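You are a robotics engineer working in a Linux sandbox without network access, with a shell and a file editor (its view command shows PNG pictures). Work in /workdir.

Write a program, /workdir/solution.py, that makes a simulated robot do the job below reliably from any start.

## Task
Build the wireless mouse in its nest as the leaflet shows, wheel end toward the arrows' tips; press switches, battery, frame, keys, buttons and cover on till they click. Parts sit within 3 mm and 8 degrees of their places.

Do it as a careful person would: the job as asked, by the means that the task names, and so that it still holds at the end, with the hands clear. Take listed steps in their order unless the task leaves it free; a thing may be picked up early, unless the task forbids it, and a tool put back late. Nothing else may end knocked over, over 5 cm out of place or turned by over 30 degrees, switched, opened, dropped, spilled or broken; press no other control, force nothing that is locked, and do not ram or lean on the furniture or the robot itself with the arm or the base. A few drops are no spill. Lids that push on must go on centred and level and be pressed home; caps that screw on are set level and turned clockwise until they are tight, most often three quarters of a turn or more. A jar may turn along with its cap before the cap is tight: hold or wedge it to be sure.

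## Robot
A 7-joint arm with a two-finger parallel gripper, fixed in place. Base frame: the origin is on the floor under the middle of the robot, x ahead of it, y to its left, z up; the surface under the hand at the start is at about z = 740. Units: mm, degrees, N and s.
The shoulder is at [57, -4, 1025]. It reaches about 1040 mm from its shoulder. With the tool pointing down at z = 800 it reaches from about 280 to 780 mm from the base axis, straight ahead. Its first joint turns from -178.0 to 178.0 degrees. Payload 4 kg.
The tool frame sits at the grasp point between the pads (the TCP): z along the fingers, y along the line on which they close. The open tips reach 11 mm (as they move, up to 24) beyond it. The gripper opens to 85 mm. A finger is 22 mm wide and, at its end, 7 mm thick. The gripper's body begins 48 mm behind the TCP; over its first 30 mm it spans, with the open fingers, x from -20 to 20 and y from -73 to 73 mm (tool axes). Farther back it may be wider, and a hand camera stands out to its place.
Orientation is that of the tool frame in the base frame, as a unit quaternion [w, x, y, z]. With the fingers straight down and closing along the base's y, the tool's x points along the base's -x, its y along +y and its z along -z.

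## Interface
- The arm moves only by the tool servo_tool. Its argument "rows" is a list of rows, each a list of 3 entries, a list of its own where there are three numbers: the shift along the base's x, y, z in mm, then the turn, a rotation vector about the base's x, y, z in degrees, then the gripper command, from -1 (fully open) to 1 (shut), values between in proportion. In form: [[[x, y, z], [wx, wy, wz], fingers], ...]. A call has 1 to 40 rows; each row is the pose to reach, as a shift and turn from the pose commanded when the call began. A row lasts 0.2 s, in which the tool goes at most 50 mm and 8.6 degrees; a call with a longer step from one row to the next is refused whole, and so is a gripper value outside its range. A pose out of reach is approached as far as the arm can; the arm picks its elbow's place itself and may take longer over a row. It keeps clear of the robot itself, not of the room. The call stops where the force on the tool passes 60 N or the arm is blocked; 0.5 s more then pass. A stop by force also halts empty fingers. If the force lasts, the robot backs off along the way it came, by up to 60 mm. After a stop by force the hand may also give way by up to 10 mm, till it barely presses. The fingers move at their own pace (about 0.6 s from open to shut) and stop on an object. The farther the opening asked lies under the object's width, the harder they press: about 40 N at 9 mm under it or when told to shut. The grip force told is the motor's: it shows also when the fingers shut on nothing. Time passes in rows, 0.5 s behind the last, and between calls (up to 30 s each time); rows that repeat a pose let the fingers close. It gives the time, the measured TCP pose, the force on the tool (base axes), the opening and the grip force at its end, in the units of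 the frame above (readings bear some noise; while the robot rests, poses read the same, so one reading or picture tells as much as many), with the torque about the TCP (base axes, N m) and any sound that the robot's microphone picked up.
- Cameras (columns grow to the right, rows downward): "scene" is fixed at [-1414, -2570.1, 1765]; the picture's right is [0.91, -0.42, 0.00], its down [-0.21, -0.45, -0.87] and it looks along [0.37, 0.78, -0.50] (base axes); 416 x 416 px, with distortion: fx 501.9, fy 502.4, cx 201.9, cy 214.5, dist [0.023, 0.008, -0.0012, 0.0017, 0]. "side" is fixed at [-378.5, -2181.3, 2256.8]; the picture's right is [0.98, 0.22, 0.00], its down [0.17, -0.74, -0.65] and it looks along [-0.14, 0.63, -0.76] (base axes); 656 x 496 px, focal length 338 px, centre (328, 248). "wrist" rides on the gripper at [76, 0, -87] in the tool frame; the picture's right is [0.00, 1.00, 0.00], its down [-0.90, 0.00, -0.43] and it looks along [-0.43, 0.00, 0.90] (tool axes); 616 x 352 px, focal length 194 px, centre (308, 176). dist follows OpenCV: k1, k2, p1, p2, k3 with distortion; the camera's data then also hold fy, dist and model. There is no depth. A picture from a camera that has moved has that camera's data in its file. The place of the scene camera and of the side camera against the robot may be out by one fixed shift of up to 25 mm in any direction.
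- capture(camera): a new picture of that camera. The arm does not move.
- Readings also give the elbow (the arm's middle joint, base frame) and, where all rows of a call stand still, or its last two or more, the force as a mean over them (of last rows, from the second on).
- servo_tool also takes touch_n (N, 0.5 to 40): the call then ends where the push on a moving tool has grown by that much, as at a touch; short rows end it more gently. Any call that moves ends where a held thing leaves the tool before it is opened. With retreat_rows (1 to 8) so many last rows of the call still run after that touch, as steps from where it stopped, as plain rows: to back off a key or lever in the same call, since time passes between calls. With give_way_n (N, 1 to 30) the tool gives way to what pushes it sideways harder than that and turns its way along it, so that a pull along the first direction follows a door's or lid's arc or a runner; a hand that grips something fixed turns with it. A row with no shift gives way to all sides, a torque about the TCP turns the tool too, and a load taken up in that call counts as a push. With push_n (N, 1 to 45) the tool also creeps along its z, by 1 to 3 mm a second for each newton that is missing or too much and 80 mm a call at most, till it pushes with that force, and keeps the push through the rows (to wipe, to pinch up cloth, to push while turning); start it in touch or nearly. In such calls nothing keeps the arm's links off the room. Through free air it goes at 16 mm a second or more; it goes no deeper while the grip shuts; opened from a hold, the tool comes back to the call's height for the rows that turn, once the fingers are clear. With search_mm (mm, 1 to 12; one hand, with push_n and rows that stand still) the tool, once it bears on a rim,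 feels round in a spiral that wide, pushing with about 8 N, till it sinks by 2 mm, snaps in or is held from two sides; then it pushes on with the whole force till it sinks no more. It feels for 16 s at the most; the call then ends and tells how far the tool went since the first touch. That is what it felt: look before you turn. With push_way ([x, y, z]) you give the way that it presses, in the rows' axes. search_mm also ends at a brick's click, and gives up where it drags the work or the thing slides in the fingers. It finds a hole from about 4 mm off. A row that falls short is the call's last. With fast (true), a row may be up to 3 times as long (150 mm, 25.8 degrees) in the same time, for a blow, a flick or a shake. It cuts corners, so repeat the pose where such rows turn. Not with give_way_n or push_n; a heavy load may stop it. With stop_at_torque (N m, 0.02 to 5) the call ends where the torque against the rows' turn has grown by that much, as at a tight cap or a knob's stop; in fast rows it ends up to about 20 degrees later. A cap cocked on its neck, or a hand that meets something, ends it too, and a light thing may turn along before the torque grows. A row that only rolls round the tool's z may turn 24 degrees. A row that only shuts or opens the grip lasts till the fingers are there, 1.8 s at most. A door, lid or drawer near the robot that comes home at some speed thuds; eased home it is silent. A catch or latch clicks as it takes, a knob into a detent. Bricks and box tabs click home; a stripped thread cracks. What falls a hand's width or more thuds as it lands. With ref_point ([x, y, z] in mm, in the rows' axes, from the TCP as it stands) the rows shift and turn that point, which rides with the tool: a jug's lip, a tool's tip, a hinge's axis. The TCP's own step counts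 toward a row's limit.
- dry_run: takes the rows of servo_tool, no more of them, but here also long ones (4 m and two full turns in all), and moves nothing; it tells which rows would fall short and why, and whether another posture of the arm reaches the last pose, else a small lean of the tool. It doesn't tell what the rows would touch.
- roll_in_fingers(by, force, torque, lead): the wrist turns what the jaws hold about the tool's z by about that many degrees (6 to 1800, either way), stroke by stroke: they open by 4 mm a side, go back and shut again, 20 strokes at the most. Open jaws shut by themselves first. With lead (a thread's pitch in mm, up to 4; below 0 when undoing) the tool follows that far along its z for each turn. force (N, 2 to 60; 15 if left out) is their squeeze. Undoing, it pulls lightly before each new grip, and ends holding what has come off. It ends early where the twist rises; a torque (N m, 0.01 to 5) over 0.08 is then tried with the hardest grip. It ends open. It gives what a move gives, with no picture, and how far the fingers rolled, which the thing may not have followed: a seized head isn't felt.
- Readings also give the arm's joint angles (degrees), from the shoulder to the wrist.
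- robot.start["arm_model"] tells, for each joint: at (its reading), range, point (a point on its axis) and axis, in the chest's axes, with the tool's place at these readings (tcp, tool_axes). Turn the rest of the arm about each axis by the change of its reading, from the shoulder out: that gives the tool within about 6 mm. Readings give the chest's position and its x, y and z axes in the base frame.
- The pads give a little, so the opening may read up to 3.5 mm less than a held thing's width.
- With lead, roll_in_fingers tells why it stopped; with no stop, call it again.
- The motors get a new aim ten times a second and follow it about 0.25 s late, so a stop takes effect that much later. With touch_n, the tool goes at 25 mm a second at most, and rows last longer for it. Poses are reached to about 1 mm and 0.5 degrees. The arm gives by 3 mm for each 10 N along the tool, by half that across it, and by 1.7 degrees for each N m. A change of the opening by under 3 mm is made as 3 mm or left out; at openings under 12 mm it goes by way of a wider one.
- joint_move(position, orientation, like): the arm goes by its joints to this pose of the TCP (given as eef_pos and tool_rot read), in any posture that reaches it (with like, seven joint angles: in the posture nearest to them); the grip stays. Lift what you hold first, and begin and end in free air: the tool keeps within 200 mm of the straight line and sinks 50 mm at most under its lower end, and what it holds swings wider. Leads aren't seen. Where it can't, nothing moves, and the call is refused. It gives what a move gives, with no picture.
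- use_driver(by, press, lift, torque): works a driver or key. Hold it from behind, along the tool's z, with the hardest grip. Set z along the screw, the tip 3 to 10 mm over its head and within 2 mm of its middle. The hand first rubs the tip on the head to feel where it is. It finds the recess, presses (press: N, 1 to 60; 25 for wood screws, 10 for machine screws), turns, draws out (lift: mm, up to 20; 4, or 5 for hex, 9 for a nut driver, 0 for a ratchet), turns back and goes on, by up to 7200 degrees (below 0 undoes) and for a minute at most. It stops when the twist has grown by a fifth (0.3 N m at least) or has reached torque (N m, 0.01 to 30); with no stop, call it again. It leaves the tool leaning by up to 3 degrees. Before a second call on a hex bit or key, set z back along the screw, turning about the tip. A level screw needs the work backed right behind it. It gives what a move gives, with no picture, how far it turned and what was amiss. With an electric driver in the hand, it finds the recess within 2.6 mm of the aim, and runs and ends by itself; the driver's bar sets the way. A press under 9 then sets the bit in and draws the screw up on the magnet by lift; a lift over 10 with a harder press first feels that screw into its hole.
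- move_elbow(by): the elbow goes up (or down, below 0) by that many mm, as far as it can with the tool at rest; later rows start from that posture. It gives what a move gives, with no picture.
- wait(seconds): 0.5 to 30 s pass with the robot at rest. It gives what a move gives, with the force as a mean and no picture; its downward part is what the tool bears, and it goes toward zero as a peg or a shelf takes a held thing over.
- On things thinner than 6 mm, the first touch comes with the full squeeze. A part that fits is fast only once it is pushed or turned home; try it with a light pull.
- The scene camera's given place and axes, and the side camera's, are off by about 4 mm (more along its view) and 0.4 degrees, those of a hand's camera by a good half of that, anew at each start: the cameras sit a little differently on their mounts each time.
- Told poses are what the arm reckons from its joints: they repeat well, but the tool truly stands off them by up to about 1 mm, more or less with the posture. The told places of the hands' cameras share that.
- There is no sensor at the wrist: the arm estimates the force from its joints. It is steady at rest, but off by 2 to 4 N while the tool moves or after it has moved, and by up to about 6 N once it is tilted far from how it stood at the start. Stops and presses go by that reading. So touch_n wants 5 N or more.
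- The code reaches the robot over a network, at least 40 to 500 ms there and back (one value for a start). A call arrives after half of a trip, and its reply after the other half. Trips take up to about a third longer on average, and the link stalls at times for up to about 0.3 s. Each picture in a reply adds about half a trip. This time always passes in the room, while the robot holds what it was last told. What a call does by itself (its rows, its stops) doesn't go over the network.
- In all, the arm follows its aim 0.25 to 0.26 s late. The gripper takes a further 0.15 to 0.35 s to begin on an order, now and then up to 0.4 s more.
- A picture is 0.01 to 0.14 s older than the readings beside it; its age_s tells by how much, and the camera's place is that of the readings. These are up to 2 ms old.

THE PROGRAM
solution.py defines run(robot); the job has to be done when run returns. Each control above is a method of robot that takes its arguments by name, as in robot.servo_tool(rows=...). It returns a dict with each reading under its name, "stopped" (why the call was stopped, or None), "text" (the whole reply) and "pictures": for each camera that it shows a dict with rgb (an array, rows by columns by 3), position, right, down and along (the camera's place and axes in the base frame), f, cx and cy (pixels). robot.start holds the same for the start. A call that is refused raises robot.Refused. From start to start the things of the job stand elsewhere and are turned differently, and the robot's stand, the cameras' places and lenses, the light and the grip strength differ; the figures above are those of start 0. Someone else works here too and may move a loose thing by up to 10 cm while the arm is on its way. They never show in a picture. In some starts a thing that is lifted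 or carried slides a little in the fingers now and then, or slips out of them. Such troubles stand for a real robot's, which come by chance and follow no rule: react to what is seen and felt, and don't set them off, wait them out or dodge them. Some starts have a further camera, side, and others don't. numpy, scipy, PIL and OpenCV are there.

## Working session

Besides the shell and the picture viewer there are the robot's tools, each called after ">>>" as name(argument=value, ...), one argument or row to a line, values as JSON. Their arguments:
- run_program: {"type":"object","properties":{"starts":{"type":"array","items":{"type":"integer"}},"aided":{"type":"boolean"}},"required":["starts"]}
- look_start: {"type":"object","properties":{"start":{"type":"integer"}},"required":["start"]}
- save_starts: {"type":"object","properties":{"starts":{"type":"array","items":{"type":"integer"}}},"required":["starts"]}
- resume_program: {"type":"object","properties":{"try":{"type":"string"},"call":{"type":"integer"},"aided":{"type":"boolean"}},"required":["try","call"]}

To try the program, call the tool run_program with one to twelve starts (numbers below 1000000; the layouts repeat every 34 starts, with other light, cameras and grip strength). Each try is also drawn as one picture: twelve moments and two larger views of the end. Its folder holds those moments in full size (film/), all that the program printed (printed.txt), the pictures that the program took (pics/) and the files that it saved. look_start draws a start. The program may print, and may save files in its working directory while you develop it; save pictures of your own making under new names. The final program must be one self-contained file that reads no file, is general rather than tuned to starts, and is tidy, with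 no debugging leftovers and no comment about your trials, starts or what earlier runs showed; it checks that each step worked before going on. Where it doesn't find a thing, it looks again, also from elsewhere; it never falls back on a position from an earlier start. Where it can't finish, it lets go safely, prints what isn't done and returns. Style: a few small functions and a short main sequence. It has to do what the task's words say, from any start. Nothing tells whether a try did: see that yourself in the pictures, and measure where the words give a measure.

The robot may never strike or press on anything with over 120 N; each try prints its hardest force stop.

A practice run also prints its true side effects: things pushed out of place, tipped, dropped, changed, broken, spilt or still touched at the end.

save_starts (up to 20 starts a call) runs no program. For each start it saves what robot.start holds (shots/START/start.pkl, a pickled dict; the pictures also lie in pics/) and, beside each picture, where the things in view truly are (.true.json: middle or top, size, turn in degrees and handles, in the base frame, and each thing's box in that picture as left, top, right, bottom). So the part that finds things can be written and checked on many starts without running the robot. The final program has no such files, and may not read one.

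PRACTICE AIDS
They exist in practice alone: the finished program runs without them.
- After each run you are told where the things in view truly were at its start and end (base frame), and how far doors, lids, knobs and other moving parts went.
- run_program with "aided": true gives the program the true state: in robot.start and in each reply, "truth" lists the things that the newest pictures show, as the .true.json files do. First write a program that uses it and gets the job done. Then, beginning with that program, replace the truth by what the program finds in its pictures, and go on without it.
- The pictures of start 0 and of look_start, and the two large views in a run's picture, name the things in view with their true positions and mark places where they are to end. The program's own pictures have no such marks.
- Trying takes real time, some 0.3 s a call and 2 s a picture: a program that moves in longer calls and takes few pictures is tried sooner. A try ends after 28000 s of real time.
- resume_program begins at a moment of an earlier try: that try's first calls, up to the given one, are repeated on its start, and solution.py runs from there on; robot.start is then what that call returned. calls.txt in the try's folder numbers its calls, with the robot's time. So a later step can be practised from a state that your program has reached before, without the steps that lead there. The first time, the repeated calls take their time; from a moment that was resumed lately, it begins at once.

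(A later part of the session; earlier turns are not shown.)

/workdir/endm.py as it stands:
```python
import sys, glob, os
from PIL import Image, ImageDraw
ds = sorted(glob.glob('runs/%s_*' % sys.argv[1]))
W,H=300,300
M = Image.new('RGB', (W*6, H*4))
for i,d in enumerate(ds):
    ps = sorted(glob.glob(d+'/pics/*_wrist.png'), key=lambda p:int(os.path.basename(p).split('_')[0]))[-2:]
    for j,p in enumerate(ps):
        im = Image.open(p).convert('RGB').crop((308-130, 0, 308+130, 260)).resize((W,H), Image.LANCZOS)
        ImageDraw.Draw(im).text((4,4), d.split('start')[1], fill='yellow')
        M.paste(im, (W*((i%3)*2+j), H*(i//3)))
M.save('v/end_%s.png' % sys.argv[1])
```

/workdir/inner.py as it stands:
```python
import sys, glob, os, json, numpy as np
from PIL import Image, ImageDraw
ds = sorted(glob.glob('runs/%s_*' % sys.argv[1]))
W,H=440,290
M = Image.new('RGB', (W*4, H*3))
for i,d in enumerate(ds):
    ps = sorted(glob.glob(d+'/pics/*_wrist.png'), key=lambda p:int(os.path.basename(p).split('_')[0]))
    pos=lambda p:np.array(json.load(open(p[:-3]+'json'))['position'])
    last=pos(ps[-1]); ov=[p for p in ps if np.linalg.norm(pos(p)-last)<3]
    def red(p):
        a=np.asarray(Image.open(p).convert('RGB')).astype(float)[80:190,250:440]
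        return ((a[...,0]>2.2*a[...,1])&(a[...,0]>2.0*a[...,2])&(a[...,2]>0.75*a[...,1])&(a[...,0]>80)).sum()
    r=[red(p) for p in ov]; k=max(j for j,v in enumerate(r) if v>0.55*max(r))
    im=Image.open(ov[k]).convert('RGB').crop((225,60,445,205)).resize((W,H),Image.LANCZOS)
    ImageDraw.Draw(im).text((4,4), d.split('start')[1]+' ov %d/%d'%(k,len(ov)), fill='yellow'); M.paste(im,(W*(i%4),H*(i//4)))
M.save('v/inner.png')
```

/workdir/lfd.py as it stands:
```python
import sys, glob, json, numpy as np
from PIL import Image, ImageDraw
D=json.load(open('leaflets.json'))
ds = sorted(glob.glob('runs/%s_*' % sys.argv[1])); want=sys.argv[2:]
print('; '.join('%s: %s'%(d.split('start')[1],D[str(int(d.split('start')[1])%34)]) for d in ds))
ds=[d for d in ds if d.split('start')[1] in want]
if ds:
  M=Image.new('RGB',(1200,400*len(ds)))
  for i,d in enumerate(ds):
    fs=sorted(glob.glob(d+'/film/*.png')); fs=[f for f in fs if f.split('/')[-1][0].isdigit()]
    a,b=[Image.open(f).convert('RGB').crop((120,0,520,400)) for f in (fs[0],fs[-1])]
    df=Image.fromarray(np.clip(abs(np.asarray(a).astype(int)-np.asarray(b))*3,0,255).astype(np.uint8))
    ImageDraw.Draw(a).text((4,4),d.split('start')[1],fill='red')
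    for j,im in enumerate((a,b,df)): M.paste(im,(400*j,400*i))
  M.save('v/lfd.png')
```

>>> run_program(
  starts=[246,247,248,249,250,251,252,253,254,255,256,257],
  aided=false,
)

```text
start 246: the program ran to its end; ended at 1755 s after 753 calls; force stops 0; side effects: none; picture: runs/064_start246/film.png
truly, at the start (base frame, mm): mouse bottom middle [429.0, 249.0, 749.0], turned -138.0 degrees; sensor lens middle [340.0, 419.0, 746.0], turned -157.0 degrees; mouse board middle [358.0, 650.0, 757.0], turned -64.0 degrees; scroll wheel middle [432.0, 710.0, 758.0], turned 73.0 degrees; brass weight middle [332.0, 378.0, 747.0], turned 68.0 degrees; battery pack middle [711.0, 319.0, 746.0], turned 161.0 degrees; mouse frame middle [515.0, 623.0, 748.0], turned 76.0 degrees; speed key middle [376.0, 533.0, 743.0], turned 83.0 degrees; left mouse button middle [471.0, 325.0, 748.0], turned -24.0 degrees; right mouse button middle [571.0, 355.0, 748.0], turned -29.0 degrees; board rest middle [351.0, 646.0, 746.0], turned -64.0 degrees; wheel stand middle [432.0, 710.0, 750.0], turned -17.0 degrees
truly, at the end (base frame, mm): mouse bottom middle [498.0, 470.0, 759.0], turned -45.0 degrees; mouse frame middle [498.0, 470.0, 766.0], turned -46.0 degrees; right mouse button middle [527.0, 475.0, 778.0], turned -45.0 degrees; palm cover middle [476.0, 449.0, 779.0], turned -45.0 degrees; board rest middle [351.0, 646.0, 746.0], turned -64.0 degrees
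The mouse is built.

start 247: the program ran to its end; ended at 1397 s after 705 calls; force stops 0; side effects: none; picture: runs/064_start247/film.png
truly, at the start (base frame, mm): mouse bottom middle [548.0, 143.0, 749.0], turned -120.0 degrees; sensor lens middle [372.0, 195.0, 746.0], turned -166.0 degrees; mouse board middle [613.0, 251.0, 757.0], turned -86.0 degrees; scroll wheel middle [464.0, 333.0, 758.0], turned -17.0 degrees; micro switch middle [459.0, 234.0, 743.0], turned 1.0 degrees; battery pack middle [443.0, -147.0, 746.0], turned 134.0 degrees; mouse frame middle [524.0, -67.0, 748.0], turned 73.0 degrees; speed key middle [463.0, 51.0, 743.0], turned -154.0 degrees; left mouse button middle [360.0, -97.0, 748.0], turned 74.0 degrees; right mouse button middle [523.0, -271.0, 748.0], turned 29.0 degrees; trackball board middle [594.0, -385.0, 757.0], turned -90.0 degrees; board rest middle [594.0, -385.0, 746.0], turned -90.0 degrees; encoder roller middle [577.0, -491.0, 753.0], turned 180.0 degrees; encoder roller middle [619.0, -491.0, 753.0], turned 180.0 degrees; roller holder middle [619.0, -490.0, 748.0], turned -90.0 degrees
truly, at the end (base frame, mm): mouse bottom middle [585.0, 30.0, 759.0], turned -90.0 degrees; mouse board middle [600.0, 30.0, 763.0], turned -90.0 degrees; scroll wheel middle [618.0, 30.0, 766.0], turned 0.0 degrees; brass weight middle [548.0, 44.0, 759.0], turned -97.0 degrees; brass weight middle [548.0, 16.0, 759.0], turned 68.0 degrees; brass weight middle [548.0, 30.0, 759.0], turned 43.0 degrees; battery pack middle [563.0, 30.0, 759.0], turned 90.0 degrees; mouse frame middle [585.0, 30.0, 766.0], turned -90.0 degrees; speed key middle [587.0, 30.0, 778.0], turned 90.0 degrees; speed key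 middle [598.0, 30.0, 778.0], turned 90.0 degrees; left mouse button middle [609.0, 47.0, 778.0], turned -91.0 degrees; right mouse button middle [609.0, 13.0, 778.0], turned -89.0 degrees; palm cover middle [554.0, 30.0, 779.0], turned -90.0 degrees; board rest middle [605.0, 251.0, 746.0], turned -86.0 degrees; wheel stand middle [464.0, 333.0, 750.0], turned -107.0 degrees; mouse leaflet middle [865.0, -6.0, 873.0], turned -89.0 degrees
The mouse is built.

start 248: the program ran to its end; ended at 1459 s after 730 calls; force stops 0; side effects: none; picture: runs/064_start248/film.png
truly, at the start (base frame, mm): mouse bottom middle [394.0, 10.0, 749.0], turned 138.0 degrees; sensor lens middle [415.0, 166.0, 746.0], turned 140.0 degrees; mouse board middle [667.0, 66.0, 757.0], turned -57.0 degrees; scroll wheel middle [706.0, 190.0, 758.0], turned 7.0 degrees; brass weight middle [556.0, -313.0, 747.0], turned -89.0 degrees; brass weight middle [463.0, -167.0, 747.0], turned 20.0 degrees; micro switch middle [703.0, -28.0, 743.0], turned 14.0 degrees; micro switch middle [585.0, 167.0, 743.0], turned 132.0 degrees; battery pack middle [365.0, -342.0, 746.0], turned -15.0 degrees; mouse frame middle [620.0, -302.0, 748.0], turned -178.0 degrees; speed key middle [658.0, -212.0, 743.0], turned -110.0 degrees; speed key middle [704.0, -243.0, 743.0], turned -113.0 degrees; left mouse button middle [505.0, -362.0, 748.0], turned 122.0 degrees; right mouse button middle [496.0, -210.0, 748.0], turned 108.0 degrees; palm cover middle [406.0, -230.0, 748.0], turned -167.0 degrees; board rest middle [660.0, 62.0, 746.0], turned -57.0 degrees
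truly, at the end (base frame, mm): mouse bottom middle [585.0, -120.0, 759.0], turned -90.0 degrees; scroll wheel middle [618.0, -120.0, 766.0], turned 0.0 degrees; brass weight middle [548.0, -120.0, 759.0], turned -161.0 degrees; brass weight middle [548.0, -106.0, 759.0], turned -59.0 degrees; brass weight middle [548.0, -134.0, 759.0], turned -115.0 degrees; battery pack middle [563.0, -120.0, 759.0], turned 90.0 degrees; mouse frame middle [585.0, -120.0, 766.0], turned -90.0 degrees; speed key middle [598.0, -120.0, 778.0], turned -90.0 degrees; speed key middle [587.0, -120.0, 778.0], turned -90.0 degrees; left mouse button middle [609.0, -103.0, 778.0], turned -90.0 degrees; right mouse button middle [609.0, -137.0, 778.0], turned -90.0 degrees; palm cover middle [554.0, -120.0, 779.0], turned -90.0 degrees; board rest middle [660.0, 62.0, 746.0], turned -57.0 degrees; wheel stand middle [706.0, 190.0, 750.0], turned -83.0 degrees; mouse leaflet middle [870.0, -124.0, 873.0], turned -88.0 degrees
The mouse is built.

start 249: the program ran to its end; ended at 1823 s after 842 calls; force stops 0; side effects: none; picture: runs/064_start249/film.png
truly, at the start (base frame, mm): mouse bottom middle [467.0, 232.0, 749.0], turned 72.0 degrees; sensor lens middle [572.0, 45.0, 746.0], turned -85.0 degrees; mouse board middle [428.0, 60.0, 757.0], turned -63.0 degrees; scroll wheel middle [606.0, 112.0, 758.0], turned 23.0 degrees; brass weight middle [592.0, -272.0, 747.0], turned -101.0 degrees; brass weight middle [398.0, -330.0, 747.0], turned -91.0 degrees; brass weight middle [612.0, -227.0, 747.0], turned -55.0 degrees; micro switch middle [609.0, -192.0, 743.0], turned -100.0 degrees; micro switch middle [557.0, 215.0, 743.0], turned -107.0 degrees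; battery pack middle [509.0, -285.0, 746.0], turned -104.0 degrees; mouse frame middle [409.0, -63.0, 748.0], turned 129.0 degrees; speed key middle [710.0, -489.0, 743.0], turned 77.0 degrees; left mouse button middle [651.0, -279.0, 748.0], turned 149.0 degrees; right mouse button middle [693.0, -404.0, 748.0], turned -93.0 degrees; palm cover middle [534.0, -413.0, 748.0], turned 0.0 degrees; wheel stand middle [606.0, 112.0, 750.0], turned -67.0 degrees
truly, at the end (base frame, mm): mouse bottom middle [585.0, -120.0, 759.0], turned -90.0 degrees; scroll wheel middle [618.0, -120.0, 766.0], turned 0.0 degrees; brass weight middle [548.0, -120.0, 759.0], turned -162.0 degrees; brass weight middle [548.0, -134.0, 759.0], turned -132.0 degrees; brass weight middle [548.0, -106.0, 759.0], turned -117.0 degrees; battery pack middle [563.0, -120.0, 759.0], turned -90.0 degrees; mouse frame middle [585.0, -120.0, 766.0], turned -90.0 degrees; speed key middle [598.0, -120.0, 778.0], turned -90.0 degrees; speed key middle [587.0, -120.0, 778.0], turned -90.0 degrees; left mouse button middle [609.0, -103.0, 778.0], turned -91.0 degrees; right mouse button middle [609.0, -137.0, 778.0], turned -89.0 degrees; palm cover middle [554.0, -120.0, 779.0], turned -90.0 degrees; board rest middle [421.0, 56.0, 746.0], turned -63.0 degrees; wheel stand middle [606.0, 112.0, 750.0], turned -67.0 degrees; mouse leaflet middle [831.0, -118.0, 873.0], turned -88.0 degrees
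The mouse is built.

start 250: the program ran to its end; ended at 1333 s after 711 calls; force stops 0; side effects: none; picture: runs/064_start250/film.png
truly, at the start (base frame, mm): mouse bottom middle [415.0, 323.0, 749.0], turned -40.0 degrees; sensor lens middle [313.0, 291.0, 746.0], turned 9.0 degrees; mouse board middle [515.0, 565.0, 757.0], turned -78.0 degrees; brass weight middle [484.0, 212.0, 747.0], turned -13.0 degrees; brass weight middle [470.0, 80.0, 747.0], turned -43.0 degrees; battery pack middle [581.0, 204.0, 746.0], turned -124.0 degrees; mouse frame middle [634.0, 297.0, 748.0], turned 146.0 degrees; speed key middle [660.0, 225.0, 743.0], turned 135.0 degrees; left mouse button middle [743.0, 134.0, 748.0], turned -78.0 degrees; right mouse button middle [650.0, 112.0, 748.0], turned 102.0 degrees; palm cover middle [724.0, 376.0, 748.0], turned -165.0 degrees
truly, at the end (base frame, mm): mouse bottom middle [569.0, 399.0, 759.0], turned -45.0 degrees; mouse frame middle [569.0, 399.0, 766.0], turned -45.0 degrees; left mouse button middle [574.0, 428.0, 778.0], turned -46.0 degrees; right mouse button middle [598.0, 404.0, 778.0], turned -45.0 degrees; palm cover middle [547.0, 377.0, 779.0], turned -45.0 degrees; board rest middle [507.0, 564.0, 746.0], turned -78.0 degrees
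The mouse is built.

start 251: the program ran to its end; ended at 1504 s after 680 calls; force stops 0; side effects: none; picture: runs/064_start251/film.png
truly, at the start (base frame, mm): mouse bottom middle [298.0, 334.0, 749.0], turned -33.0 degrees; sensor lens middle [234.0, 374.0, 746.0], turned -64.0 degrees; mouse board middle [385.0, 490.0, 757.0], turned -79.0 degrees; scroll wheel middle [269.0, 644.0, 758.0], turned 44.0 degrees; micro switch middle [193.0, 469.0, 743.0], turned -8.0 degrees; battery pack middle [634.0, 318.0, 746.0], turned -54.0 degrees; mouse frame middle [475.0, 229.0, 748.0], turned 29.0 degrees; left mouse button middle [715.0, 284.0, 748.0], turned 105.0 degrees; right mouse button middle [712.0, 203.0, 748.0], turned -134.0 degrees; palm cover middle [446.0, 66.0, 748.0], turned -6.0 degrees; board rest middle [377.0, 488.0, 746.0], turned -79.0 degrees; wheel stand middle [270.0, 645.0, 750.0], turned -46.0 degrees
truly, at the end (base frame, mm): mouse bottom middle [498.0, 399.0, 759.0], turned -45.0 degrees; mouse board middle [509.0, 411.0, 763.0], turned -45.0 degrees; brass weight middle [482.0, 364.0, 759.0], turned -116.0 degrees; brass weight middle [472.0, 374.0, 759.0], turned -112.0 degrees; brass weight middle [462.0, 383.0, 759.0], turned 57.0 degrees; battery pack middle [483.0, 384.0, 759.0], turned -45.0 degrees; mouse frame middle [498.0, 399.0, 766.0], turned -45.0 degrees; speed key middle [500.0, 401.0, 778.0], turned -45.0 degrees; left mouse button middle [503.0, 428.0, 778.0], turned -46.0 degrees; right mouse button middle [527.0, 404.0, 778.0], turned -45.0 degrees; palm cover middle [476.0, 378.0, 779.0], turned -45.0 degrees; board rest middle [377.0, 488.0, 746.0], turned -79.0 degrees; wheel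 stand middle [269.0, 644.0, 750.0], turned -46.0 degrees; mouse leaflet middle [700.0, 560.0, 873.0], turned -42.0 degrees
The mouse is built.

start 252: the program ran to its end; ended at 1380 s after 648 calls; force stops 0; side effects: none; picture: runs/064_start252/film.png
truly, at the start (base frame, mm): mouse bottom middle [564.0, 95.0, 749.0], turned -90.0 degrees; sensor lens middle [547.0, -143.0, 746.0], turned -2.0 degrees; mouse board middle [625.0, 180.0, 757.0], turned -88.0 degrees; scroll wheel middle [699.0, 266.0, 758.0], turned 7.0 degrees; brass weight middle [589.0, -323.0, 747.0], turned 123.0 degrees; micro switch middle [548.0, 324.0, 743.0], turned -39.0 degrees; battery pack middle [728.0, 3.0, 746.0], turned 58.0 degrees; mouse frame middle [409.0, 125.0, 748.0], turned 166.0 degrees; left mouse button middle [634.0, -163.0, 748.0], turned -107.0 degrees; right mouse button middle [560.0, -245.0, 748.0], turned -22.0 degrees; palm cover middle [369.0, -79.0, 748.0], turned -105.0 degrees; board rest middle [617.0, 180.0, 746.0], turned -88.0 degrees
truly, at the end (base frame, mm): mouse bottom middle [585.0, -20.0, 759.0], turned -90.0 degrees; scroll wheel middle [618.0, -20.0, 766.0], turned 0.0 degrees; brass weight middle [548.0, -20.0, 759.0], turned -121.0 degrees; brass weight middle [548.0, -34.0, 759.0], turned 53.0 degrees; battery pack middle [563.0, -20.0, 759.0], turned 90.0 degrees; mouse frame middle [585.0, -20.0, 766.0], turned -90.0 degrees; speed key middle [598.0, -20.0, 778.0], turned -90.0 degrees; speed key middle [587.0, -20.0, 778.0], turned 90.0 degrees; left mouse button middle [609.0, -3.0, 778.0], turned -91.0 degrees; right mouse button middle [609.0, -37.0, 778.0], turned -90.0 degrees; palm cover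 middle [554.0, -20.0, 779.0], turned -90.0 degrees; board rest middle [617.0, 180.0, 746.0], turned -88.0 degrees; mouse leaflet middle [878.0, -48.0, 873.0], turned -85.0 degrees
The mouse is built.

start 253: the program ran to its end; ended at 1281 s after 686 calls; force stops 0; side effects: none; picture: runs/064_start253/film.png
truly, at the start (base frame, mm): mouse bottom middle [500.0, 136.0, 749.0], turned -90.0 degrees; sensor lens middle [381.0, 320.0, 746.0], turned 10.0 degrees; mouse board middle [576.0, 261.0, 757.0], turned -55.0 degrees; scroll wheel middle [666.0, 349.0, 758.0], turned 20.0 degrees; brass weight middle [541.0, -325.0, 747.0], turned 140.0 degrees; brass weight middle [438.0, -240.0, 747.0], turned 102.0 degrees; micro switch middle [416.0, 191.0, 743.0], turned 75.0 degrees; battery pack middle [412.0, -173.0, 746.0], turned -66.0 degrees; mouse frame middle [353.0, 79.0, 748.0], turned -72.0 degrees; speed key middle [462.0, -173.0, 743.0], turned -141.0 degrees; left mouse button middle [442.0, -342.0, 748.0], turned 84.0 degrees; right mouse button middle [305.0, -149.0, 748.0], turned 102.0 degrees; palm cover middle [570.0, -120.0, 748.0], turned -162.0 degrees; mouse leaflet middle [787.0, 68.0, 873.0], turned -93.0 degrees
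truly, at the end (base frame, mm): mouse bottom middle [535.0, 30.0, 759.0], turned -90.0 degrees; scroll wheel middle [569.0, 30.0, 766.0], turned 0.0 degrees; brass weight middle [498.0, 16.0, 759.0], turned 94.0 degrees; brass weight middle [498.0, 31.0, 759.0], turned 29.0 degrees; battery pack middle [513.0, 30.0, 759.0], turned -90.0 degrees; mouse frame middle [535.0, 30.0, 766.0], turned -90.0 degrees; speed key middle [548.0, 30.0, 778.0], turned -90.0 degrees; speed key middle [537.0, 30.0, 778.0], turned -90.0 degrees; left mouse button middle [559.0, 47.0, 778.0], turned -90.0 degrees; right mouse button middle [559.0, 13.0, 778.0], turned -89.0 degrees; palm cover middle [504.0, 30.0, 779.0], turned -90.0 degrees; board rest middle [570.0, 257.0, 746.0], turned -55.0 degrees; mouse leaflet middle [787.0, 68.0, 873.0], turned -93.0 degrees
The mouse is built.

start 254: the program ran to its end; ended at 1502 s after 690 calls; force stops 0; side effects: none; picture: runs/064_start254/film.png
truly, at the start (base frame, mm): mouse bottom middle [175.0, 562.0, 749.0], turned 43.0 degrees; sensor lens middle [282.0, 628.0, 746.0], turned -123.0 degrees; mouse board middle [395.0, 517.0, 757.0], turned -26.0 degrees; scroll wheel middle [276.0, 448.0, 758.0], turned 79.0 degrees; mouse frame middle [473.0, 200.0, 748.0], turned 149.0 degrees; speed key middle [504.0, 37.0, 743.0], turned 41.0 degrees; left mouse button middle [692.0, -17.0, 748.0], turned -74.0 degrees; right mouse button middle [529.0, 124.0, 748.0], turned -23.0 degrees; palm cover middle [664.0, 212.0, 748.0], turned -41.0 degrees; wheel stand middle [276.0, 448.0, 750.0], turned -11.0 degrees; board rest middle [392.0, 510.0, 746.0], turned -26.0 degrees; mouse leaflet middle [631.0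, 586.0, 873.0], turned -51.0 degrees
truly, at the end (base frame, mm): mouse bottom middle [534.0, 364.0, 759.0], turned -45.0 degrees; mouse board middle [545.0, 375.0, 763.0], turned -45.0 degrees; brass weight middle [508.0, 338.0, 759.0], turned 50.0 degrees; brass weight middle [518.0, 328.0, 759.0], turned -1.0 degrees; brass weight middle [498.0, 348.0, 759.0], turned -109.0 degrees; battery pack middle [519.0, 349.0, 759.0], turned 135.0 degrees; mouse frame middle [534.0, 364.0, 766.0], turned -45.0 degrees; speed key middle [535.0, 365.0, 778.0], turned -45.0 degrees; left mouse button middle [539.0, 393.0, 778.0], turned -46.0 degrees; right mouse button middle [563.0, 369.0, 778.0], turned -45.0 degrees; palm cover middle [512.0, 342.0, 779.0], turned -45.0 degrees; wheel stand middle [276.0, 448.0, 750.0], turned -11.0 degrees; board rest middle [392.0, 510.0, 746.0], turned -26.0 degrees; mouse leaflet middle [631.0, 586.0, 873.0], turned -51.0 degrees
The mouse is built.

start 255: the program ran to its end; ended at 1684 s after 806 calls; force stops 0; side effects: none; picture: runs/064_start255/film.png
truly, at the start (base frame, mm): mouse bottom middle [363.0, 245.0, 749.0], turned -105.0 degrees; sensor lens middle [675.0, 197.0, 746.0], turned -78.0 degrees; mouse board middle [631.0, 90.0, 757.0], turned -96.0 degrees; scroll wheel middle [612.0, 262.0, 758.0], turned 17.0 degrees; brass weight middle [487.0, 61.0, 747.0], turned 77.0 degrees; brass weight middle [523.0, -165.0, 747.0], turned 125.0 degrees; brass weight middle [634.0, -88.0, 747.0], turned -79.0 degrees; micro switch middle [541.0, 82.0, 743.0], turned -151.0 degrees; micro switch middle [595.0, 177.0, 743.0], turned -155.0 degrees; micro switch middle [528.0, 147.0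, 743.0], turned -47.0 degrees; battery pack middle [524.0, -103.0, 746.0], turned -58.0 degrees; mouse frame middle [358.0, -7.0, 748.0], turned -130.0 degrees; speed key middle [445.0, -173.0, 743.0], turned -177.0 degrees; speed key middle [659.0, -44.0, 743.0], turned -69.0 degrees; left mouse button middle [311.0, -214.0, 748.0], turned -128.0 degrees; right mouse button middle [323.0, -294.0, 748.0], turned 12.0 degrees
truly, at the end (base frame, mm): mouse bottom middle [535.0, -20.0, 759.0], turned -90.0 degrees; mouse board middle [550.0, -20.0, 763.0], turned -90.0 degrees; scroll wheel middle [568.0, -21.0, 766.0], turned 0.0 degrees; brass weight middle [498.0, -7.0, 759.0], turned -8.0 degrees; brass weight middle [498.0, -35.0, 759.0], turned 86.0 degrees; brass weight middle [498.0, -21.0, 759.0], turned -145.0 degrees; battery pack middle [513.0, -21.0, 759.0], turned -90.0 degrees; mouse frame middle [535.0, -20.0, 766.0], turned -89.0 degrees; speed key middle [536.0, -20.0, 778.0], turned 89.0 degrees; speed key middle [548.0, -20.0, 778.0], turned -91.0 degrees; left mouse button middle [558.0, -3.0, 778.0], turned -91.0 degrees; right mouse button middle [559.0, -37.0, 778.0], turned -89.0 degrees; palm cover middle [504.0, -21.0, 779.0], turned -90.0 degrees; board rest middle [623.0, 91.0, 746.0], turned -96.0 degrees; wheel stand middle [612.0, 262.0, 750.0], turned -73.0 degrees; mouse leaflet middle [831.0, -46.0, 873.0], turned -82.0 degrees
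The mouse is built.

start 256: the program ran to its end; ended at 2065 s after 950 calls; force stops 0; side effects: none; picture: runs/064_start256/film.png
truly, at the start (base frame, mm): mouse bottom middle [581.0, 464.0, 749.0], turned -47.0 degrees; sensor lens middle [196.0, 418.0, 746.0], turned -144.0 degrees; mouse board middle [516.0, 577.0, 757.0], turned -34.0 degrees; scroll wheel middle [414.0, 473.0, 758.0], turned 59.0 degrees; mouse frame middle [740.0, 296.0, 748.0], turned -59.0 degrees; left mouse button middle [768.0, 69.0, 748.0], turned -61.0 degrees; wheel stand middle [414.0, 473.0, 750.0], turned -31.0 degrees
truly, at the end (base frame, mm): mouse bottom middle [604.0, 364.0, 759.0], turned -45.0 degrees; brass weight middle [578.0, 338.0, 759.0], turned 82.0 degrees; brass weight middle [588.0, 328.0, 759.0], turned 32.0 degrees; brass weight middle [568.0, 347.0, 759.0], turned 94.0 degrees; battery pack middle [589.0, 349.0, 759.0], turned -45.0 degrees; mouse frame middle [604.0, 364.0, 766.0], turned -45.0 degrees; left mouse button middle [609.0, 392.0, 778.0], turned -46.0 degrees; palm cover middle [604.0, 305.0, 770.0], turned -89.0 degrees; wheel stand middle [413.0, 472.0, 750.0], turned -31.0 degrees
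Stopped: no cover is to be seen.
Not fitted: cover

start 257: the program ran to its end; ended at 1789 s after 776 calls; force stops 0; side effects: none; picture: runs/064_start257/film.png
truly, at the start (base frame, mm): mouse bottom middle [333.0, 535.0, 749.0], turned 125.0 degrees; mouse board middle [334.0, 712.0, 757.0], turned -31.0 degrees; brass weight middle [517.0, 435.0, 747.0], turned -26.0 degrees; brass weight middle [501.0, 339.0, 747.0], turned -173.0 degrees; brass weight middle [438.0, 389.0, 747.0], turned -148.0 degrees; battery pack middle [503.0, 285.0, 746.0], turned 8.0 degrees; mouse frame middle [612.0, 111.0, 748.0], turned -74.0 degrees; speed key middle [583.0, 257.0, 743.0], turned -9.0 degrees; speed key middle [406.0, 408.0, 743.0], turned -124.0 degrees; left mouse button middle [387.0, 328.0, 748.0], turned 17.0 degrees; right mouse button middle [408.0, 242.0, 748.0], turned -161.0 degrees; palm cover middle [659.0, 343.0, 748.0], turned 7.0 degrees; trackball board middle [763.0, 219.0, 757.0], turned -45.0 degrees; board rest middle [763.0, 219.0, 746.0], turned -45.0 degrees; encoder roller middle [826.0, 132.0, 753.0], turned -135.0 degrees; encoder roller middle [855.0, 162.0, 753.0], turned -135.0 degrees
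truly, at the end (base frame, mm): mouse bottom middle [463.0, 506.0, 759.0], turned -45.0 degrees; mouse frame middle [463.0, 506.0, 766.0], turned -45.0 degrees; left mouse button middle [468.0, 535.0, 778.0], turned -45.0 degrees; right mouse button middle [492.0, 510.0, 778.0], turned -45.0 degrees; wheel stand middle [269.0, 631.0, 750.0], turned -24.0 degrees; board rest middle [330.0, 705.0, 746.0], turned -31.0 degrees
The mouse is built.
```

```bash
cd /workdir && cat chk.sh ev.py sq.py && python ev.py 064 | cut -c1-600; ls runs/064_start256 runs/064_start256/pics | head -30
```

```text
#!/bin/bash
# ./chk.sh NNN unlisted-leaflet-starts...  -> v/all.png (end views, inner views, leaflet diffs)
cd /workdir; n=$1; shift; python endm.py $n; python inner.py $n; python lfd.py $n $@; python - $n $# <<'F'
import sys
from PIL import Image
a=Image.open('v/end_%s.png'%sys.argv[1]); b=Image.open('v/inner.png'); c=Image.open('v/lfd.png'); k=int(sys.argv[2])
M=Image.new('RGB',(1800,800+200*((k+2)//3)))
for i in range(12):
    M.paste(a.crop((600*(i%3)+300,300*(i//3)+45,600*(i%3)+600,300*(i//3)+245)),(300*(i%6),200*(i//6)))
    M.paste(b.crop((440*(i%4),290*(i//4),440*(i%4+1),290*(i//4+1))).resize((300,200),Image.LANCZOS),(300*(i%6),400+200*(i//6)))
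for i in range(k):
    for j in (0,1): M.paste(c.crop((500+400*j,400*i,800+400*j,400*i+200)),(600*(i%3)+300*j,800+200*(i//3)))
M.save('v/all.png')
F
# timeline of an unaided run from its camera places: O = overview, H = hover over the mouse (place, in the nest's frame), . = elsewhere
import glob,json,os,sys,numpy as np
for d in sorted(glob.glob('runs/'+sys.argv[1]+'*')):
    calls=[l.split() for l in open(d+'/calls.txt')]
    caps=[c for c in calls if c[-1]=='capture']
    ps=sorted(glob.glob(d+'/pics/*_wrist.png'),key=lambda p:int(os.path.basename(p).split('_')[0]))[1:]
    J=[json.load(open(p[:-3]+'json')) for p in ps]; P=np.array([j['position'] for j in J]); A=np.array([j['along'] for j in J])
    G=P+A*((750-P[:,2])/A[:,2])[:,None]
    o1,o2=P[-2],P[-1]; y=(o2-o1)[:2]; y/=np.linalg.norm(y); x=np.array([y[1],-y[0]]); n=o1[:2]+55*y-x*(75.7-44)
    s=''; k0=None
    for k,c in enumerate(caps):
        if np.linalg.norm(P[k]-o1)<3: s+='O'; k0=k0 or k
        elif np.linalg.norm(P[k]-o2)<3 or k0 is None: pass
        elif np.linalg.norm(G[k,:2]-n)<55 and A[k,2]<-.88 and k+1<len(caps) and int(caps[k+1][0])-int(c[0])>6 and abs(P[k,2]-900)<16:
            i=int(c[0]); ts=[float(q[1]) for q in calls[i-1:int(caps[k+1][0])]]; dt=np.diff(ts)
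            s+='H'+('!%d'%dt[:16].max() if dt[:16].max()>5.2 else '')
        else: s+='.'
    print(d[5:],s)
import sys, glob, os, json
from PIL import Image, ImageDraw
d, t0, t1 = 'runs/'+sys.argv[1], float(sys.argv[2]), float(sys.argv[3])
caps = [l.split() for l in open(d+'/calls.txt') if 'capture' in l]
ps = sorted(glob.glob(d+'/pics/*_wrist.png'), key=lambda p:int(os.path.basename(p).split('_')[0]))[1:]
assert len(ps)==len(caps), (len(ps), len(caps))
sel = [(c,p) for c,p in zip(caps,ps) if t0<=float(c[1])<=t1]
W,H=462,264
M = Image.new('RGB', (W*4, H*((len(sel)+3)//4)))
for i,(c,p) in enumerate(sel):
    im = Image.open(p).convert('RGB').resize((W,H), Image.LANCZOS); j=json.load(open(p[:-3]+'json'))
    ImageDraw.Draw(im).text((4,H-14), '%s %ss %s'%(c[0],c[1],j['position']), fill='yellow')
    M.paste(im, (W*(i%4), H*(i//4)))
M.save('v/seq.png')
064_start246 O..O...O........O...HO......HO.......HOO........HOO..........HOO......H!5O...HO...HO...HO......HOO......H!7OO.......HO.......HOO....HOO...HOO...HOO
064_start247 O....O...HO...HO.......O....HOO......HOO.......HOO...HO...HO...HO...O.......HO...HOO...H!6OO.......HO......HOO...HOO...HOO...O....HOO
064_start248 O....O...HO...HO.............HOO....O....HOO.......HOO...HO...HO...HO......HO...HOO...H!6OO........HOO........O....HOO....HOO...HOO...HOO
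064_start249 O....O...HO...HO...O.....O.....O.........O.......H!17OO.....O.....O.............HOO...........HOO...HO...HO...HO...HO...HOO...H!6OO..........HO.......HO...HOO......HOO...HOO
064_start250 O....O...HO......HO......HOO........HOO......HOO......HO...HO......HO...HO...HOO...H!6OO........HOO........HO....HOO...HOO......HOO
064_start251 O....O...HO...HO...O.......HOO........HOO...........HOO...H!5O......HO...HO...HO...HOO...H!6OO........HO.......HO...HOO...HOO...HOO
064_start252 O....O...HO...HO......HOO.......HOO........HOO...HO...HO...HO...HO..O....HOO...H!6OO........HO.......HOO...HOO...HOO...HOO
064_start253 O....O...HO...HO..........HOO............HOO.......HOO...HO...HO...HO...HO...HOO...H!5OO........HOO.......HO....HOO...HOO...HOO
064_start254 O....O...HO...HO...........HOO.......HOO......HOO...H!5O...HO...HO......HO..O....HOO...H!6OO...........HO.......HO....HOO...HOO...HOO
064_start255 O....O...HO...HO.......HOO........HOO........HOO...HO...HO...HO...HO...HOO...O.................................H!17H!17.......H!6OO........HOO.......HO...HOO...HOO...H!17OO
064_start256 O.........................................O
064_start257 O...OH.....O...HO......HO......O..........HOO.........HOO......HOO...HO...HO...HO...HO...HOO...H!6OO........HOO......HOO...HOO...HOO...HOO
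runs/064_start256:
calls.txt
film
film.png
pics
printed.txt
solution.py

runs/064_start256/pics:
000_scene.json
000_scene.png
000_side.json
000_side.png
000_wrist.json
000_wrist.png
004_wrist.json
004_wrist.png
007_wrist.json
007_wrist.png
009_wrist.json
009_wrist.png
012_wrist.json
012_wrist.png
014_wrist.json
014_wrist.png
017_wrist.json
017_wrist.png
019_wrist.json
019_wrist.png
022_wrist.json
```

View /workdir/runs/064_start256/film.png

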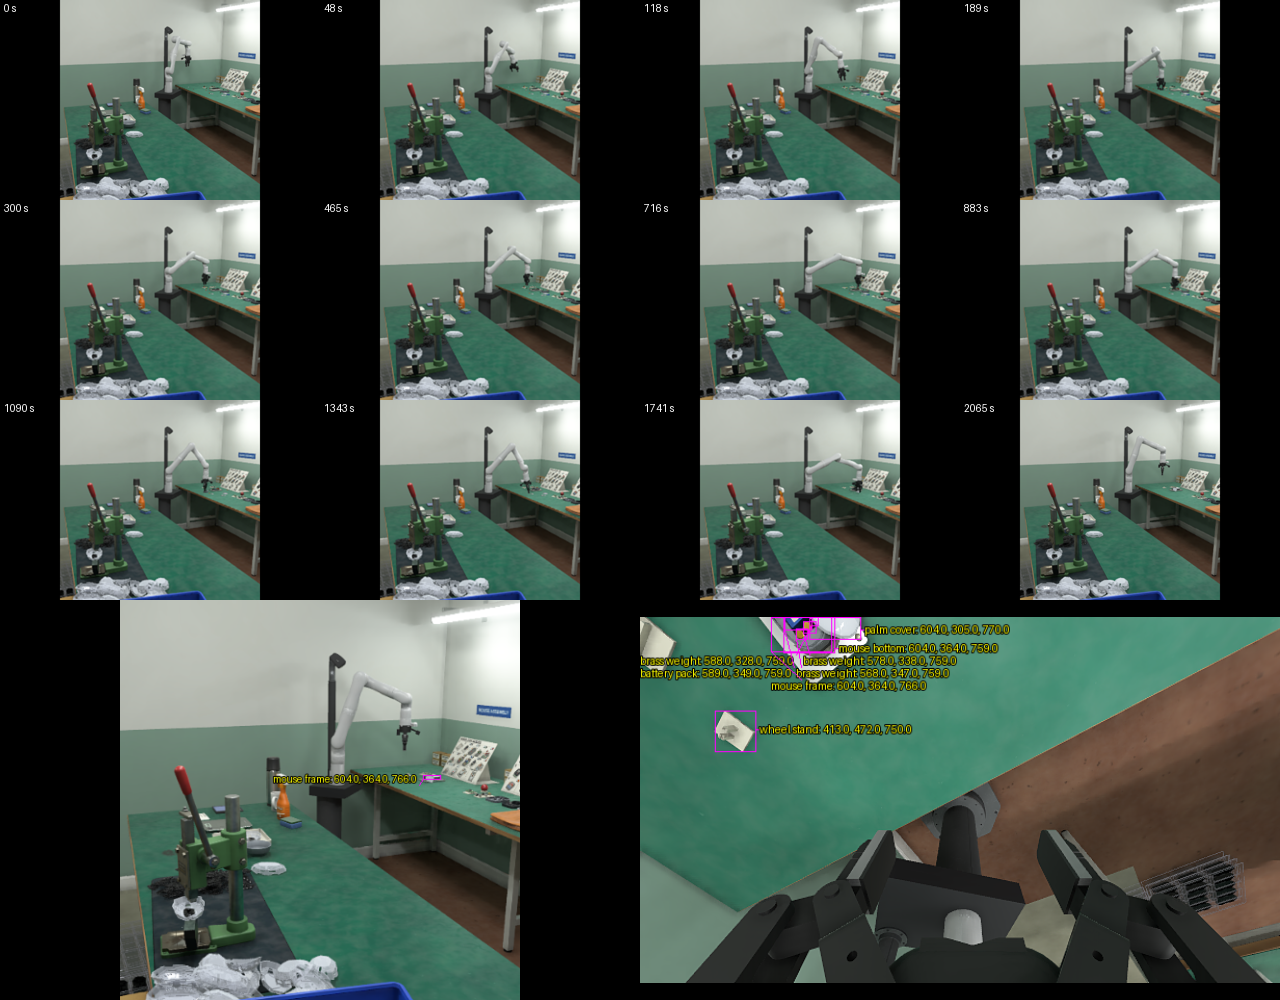

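```bash
cd /workdir && awk '$2>1600' runs/064_start256/calls.txt | tr '\n' ';' | cut -c1-4500; python sq.py 064_start256 1640 1900
```

```text
775 1601.3 s servo_tool;776 1602.9 s servo_tool;777 1606.2 s servo_tool;778 1612.5 s servo_tool;779 1614.4 s servo_tool;780 1616.5 s servo_tool;781 1618.7 s servo_tool;782 1618.9 s capture;783 1621.0 s servo_tool;784 1621.2 s capture;785 1624.5 s servo_tool;786 1624.8 s capture;787 1627.3 s servo_tool;788 1629.6 s servo_tool;789 1629.9 s capture;790 1633.0 s servo_tool;791 1634.7 s servo_tool;792 1636.0 s servo_tool;793 1637.8 s servo_tool;794 1638.0 s capture;795 1642.4 s servo_tool;796 1642.7 s capture;797 1644.8 s servo_tool;798 1646.1 s servo_tool;799 1647.4 s servo_tool;800 1648.8 s servo_tool;801 1650.1 s servo_tool;802 1651.4 s servo_tool;803 1652.7 s servo_tool;804 1654.1 s servo_tool;805 1655.4 s servo_tool;806 1659.2 s servo_tool;807 1660.9 s servo_tool;808 1663.0 s servo_tool;809 1664.8 s servo_tool;810 1666.9 s servo_tool;811 1667.1 s capture;812 1669.2 s servo_tool;813 1669.5 s capture;814 1672.4 s servo_tool;815 1674.1 s servo_tool;816 1677.6 s servo_tool;817 1684.1 s servo_tool;818 1686.0 s servo_tool;819 1688.2 s servo_tool;820 1690.4 s servo_tool;821 1690.6 s capture;822 1692.7 s servo_tool;823 1693.0 s capture;824 1696.4 s servo_tool;825 1696.6 s capture;826 1698.8 s servo_tool;827 1701.3 s servo_tool;828 1701.5 s capture;829 1704.6 s servo_tool;830 1706.4 s servo_tool;831 1707.8 s servo_tool;832 1709.5 s servo_tool;833 1712.4 s servo_tool;834 1714.8 s servo_tool;835 1717.2 s servo_tool;836 1718.9 s servo_tool;837 1720.5 s servo_tool;838 1722.2 s servo_tool;839 1724.5 s servo_tool;840 1724.7 s capture;841 1727.2 s servo_tool;842 1727.4 s capture;843 1730.3 s servo_tool;844 1735.5 s servo_tool;845 1737.2 s servo_tool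;846 1737.4 s capture;847 1740.6 s servo_tool;848 1742.3 s servo_tool;849 1743.7 s servo_tool;850 1745.4 s servo_tool;851 1745.6 s capture;852 1750.9 s servo_tool;853 1752.6 s servo_tool;854 1754.4 s servo_tool;855 1756.4 s servo_tool;856 1758.5 s servo_tool;857 1762.4 s servo_tool;858 1762.7 s capture;859 1764.8 s servo_tool;860 1765.0 s capture;861 1797.0 s servo_tool;862 1802.2 s servo_tool;863 1804.1 s servo_tool;864 1804.3 s capture;865 1806.2 s servo_tool;866 1808.2 s servo_tool;867 1809.9 s servo_tool;868 1815.1 s servo_tool;869 1817.0 s servo_tool;870 1817.2 s capture;871 1819.3 s servo_tool;872 1819.6 s capture;873 1853.4 s servo_tool;874 1853.6 s capture;875 1856.2 s servo_tool;876 1856.4 s capture;877 1890.0 s servo_tool;878 1890.3 s capture;879 1893.0 s servo_tool;880 1893.2 s capture;881 1895.9 s servo_tool;882 1896.2 s capture;883 1898.9 s servo_tool;884 1899.1 s capture;885 1901.5 s servo_tool;886 1901.7 s capture;887 1904.4 s servo_tool;888 1904.6 s capture;889 1907.4 s servo_tool;890 1907.6 s capture;891 1910.3 s servo_tool;892 1910.5 s capture;893 1913.2 s servo_tool;894 1913.5 s capture;895 1916.2 s servo_tool;896 1916.5 s capture;897 1919.4 s servo_tool;898 1919.6 s capture;899 1922.6 s servo_tool;900 1922.8 s capture;901 1925.7 s servo_tool;902 1925.9 s capture;903 1928.9 s servo_tool;904 1929.1 s capture;905 1934.7 s servo_tool;906 1937.8 s servo_tool;907 1938.0 s capture;908 1940.8 s servo_tool;909 1941.0 s capture;910 1943.7 s servo_tool;911 1943.9 s capture;912 1946.6 s servo_tool;913 1946.8 s capture;914 1949.2 s servo_tool;915 1949.4 s capture;916 1952.1 s servo_tool;917 1952.3 s capture;918 1955.1 s servo_tool;919 1955.3 s capture;920 1958.1 s servo_tool;921 1958.3 s capture;922 1961.0 s servo_tool;923 1961.2 s capture;924 1964.0 s servo_tool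;925 1964.2 s capture;926 1967.2 s servo_tool;927 1967.4 s capture;928 1970.4 s servo_tool;929 1970.6 s capture;930 1973.5 s servo_tool;931 1973.7 s capture;932 1976.6 s servo_tool;933 1976.8 s capture;934 1980.9 s servo_tool;935 1981.2 s capture;936 1983.6 s servo_tool;937 1983.8 s capture;938 2016.0 s servo_tool;939 2016.3 s capture;940 2018.8 s servo_tool;941 2019.0 s capture;942 2051.1 s servo_tool;943 2051.3 s capture;944 2053.9 s servo_tool;945 2054.2 s capture;946 2059.0 s servo_tool;947 2060.9 s servo_tool;948 2062.3 s servo_tool;949 2064.8 s servo_tool;
```

View /workdir/v/seq.png

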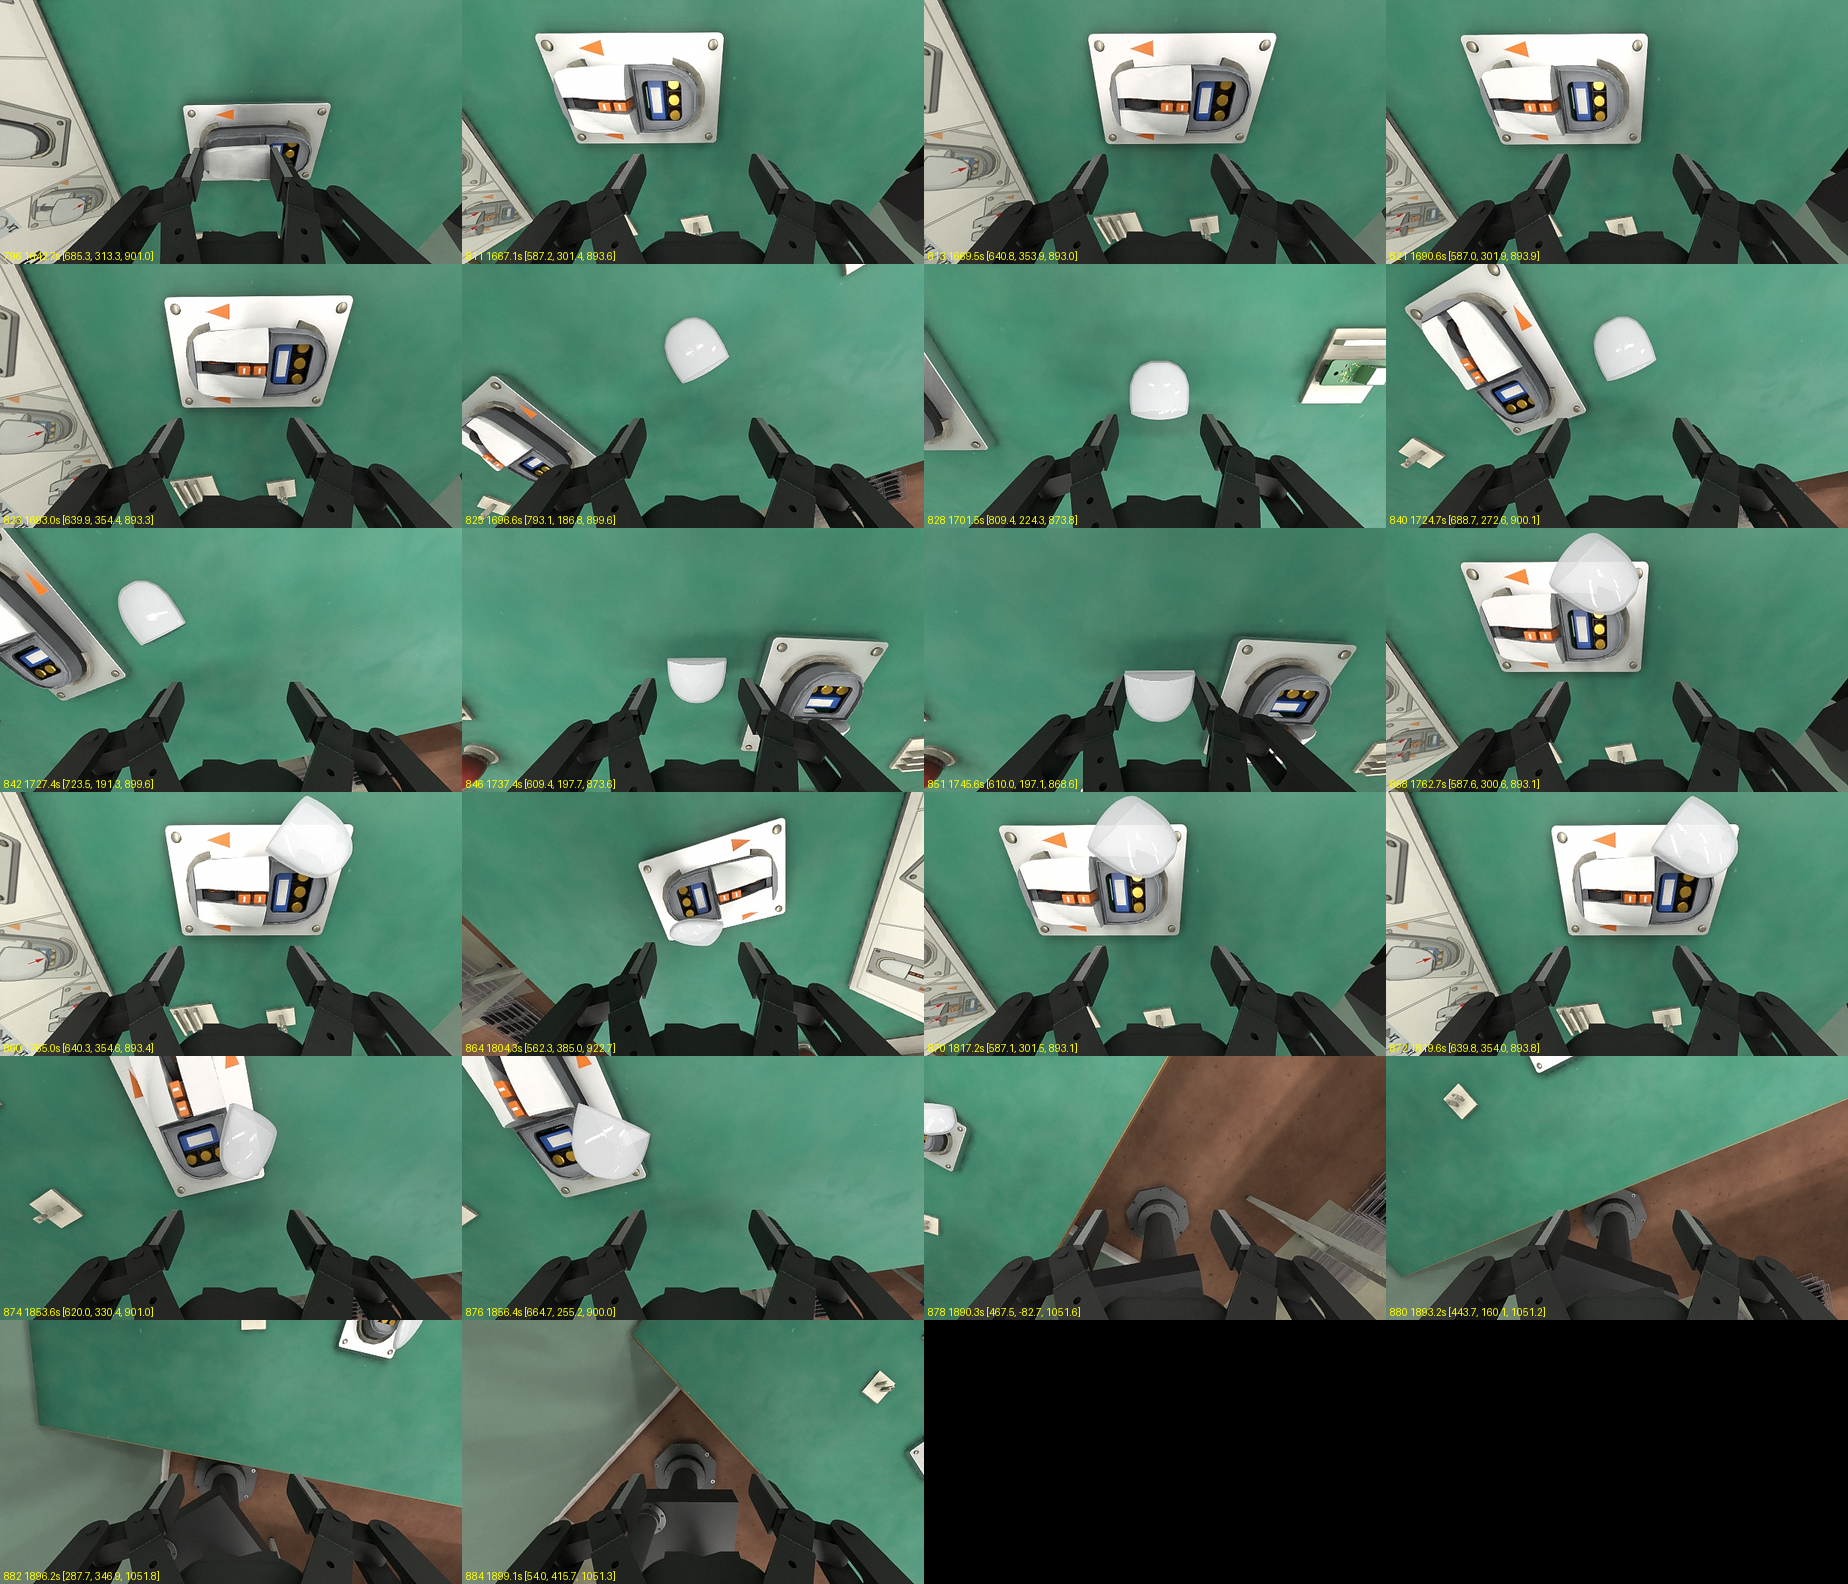

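```bash
cd /workdir && ./chk.sh 064 246 250 256 257 2>&1 | tail -20
```

```text
Traceback (most recent call last):
  File "/workdir/inner.py", line 13, in <module>
    r=[red(p) for p in ov]; k=max(j for j,v in enumerate(r) if v>0.55*max(r))
                              ~~~^^^^^^^^^^^^^^^^^^^^^^^^^^^^^^^^^^^^^^^^^^^^
ValueError: max() iterable argument is empty
246: [[719.0, 678.0], -49.0]; 247: [[865.0, -6.0], -89.0]; 248: [[870.0, -124.0], -88.0]; 249: [[831.0, -118.0], -88.0]; 250: [[762.0, 575.0], -49.0]; 251: [[700.0, 560.0], -42.0]; 252: [[878.0, -48.0], -85.0]; 253: [[787.0, 68.0], -93.0]; 254: [[631.0, 586.0], -51.0]; 255: [[831.0, -46.0], -82.0]; 256: [[822.0, 553.0], -47.0]; 257: [[640.0, 643.0], -41.0]
```

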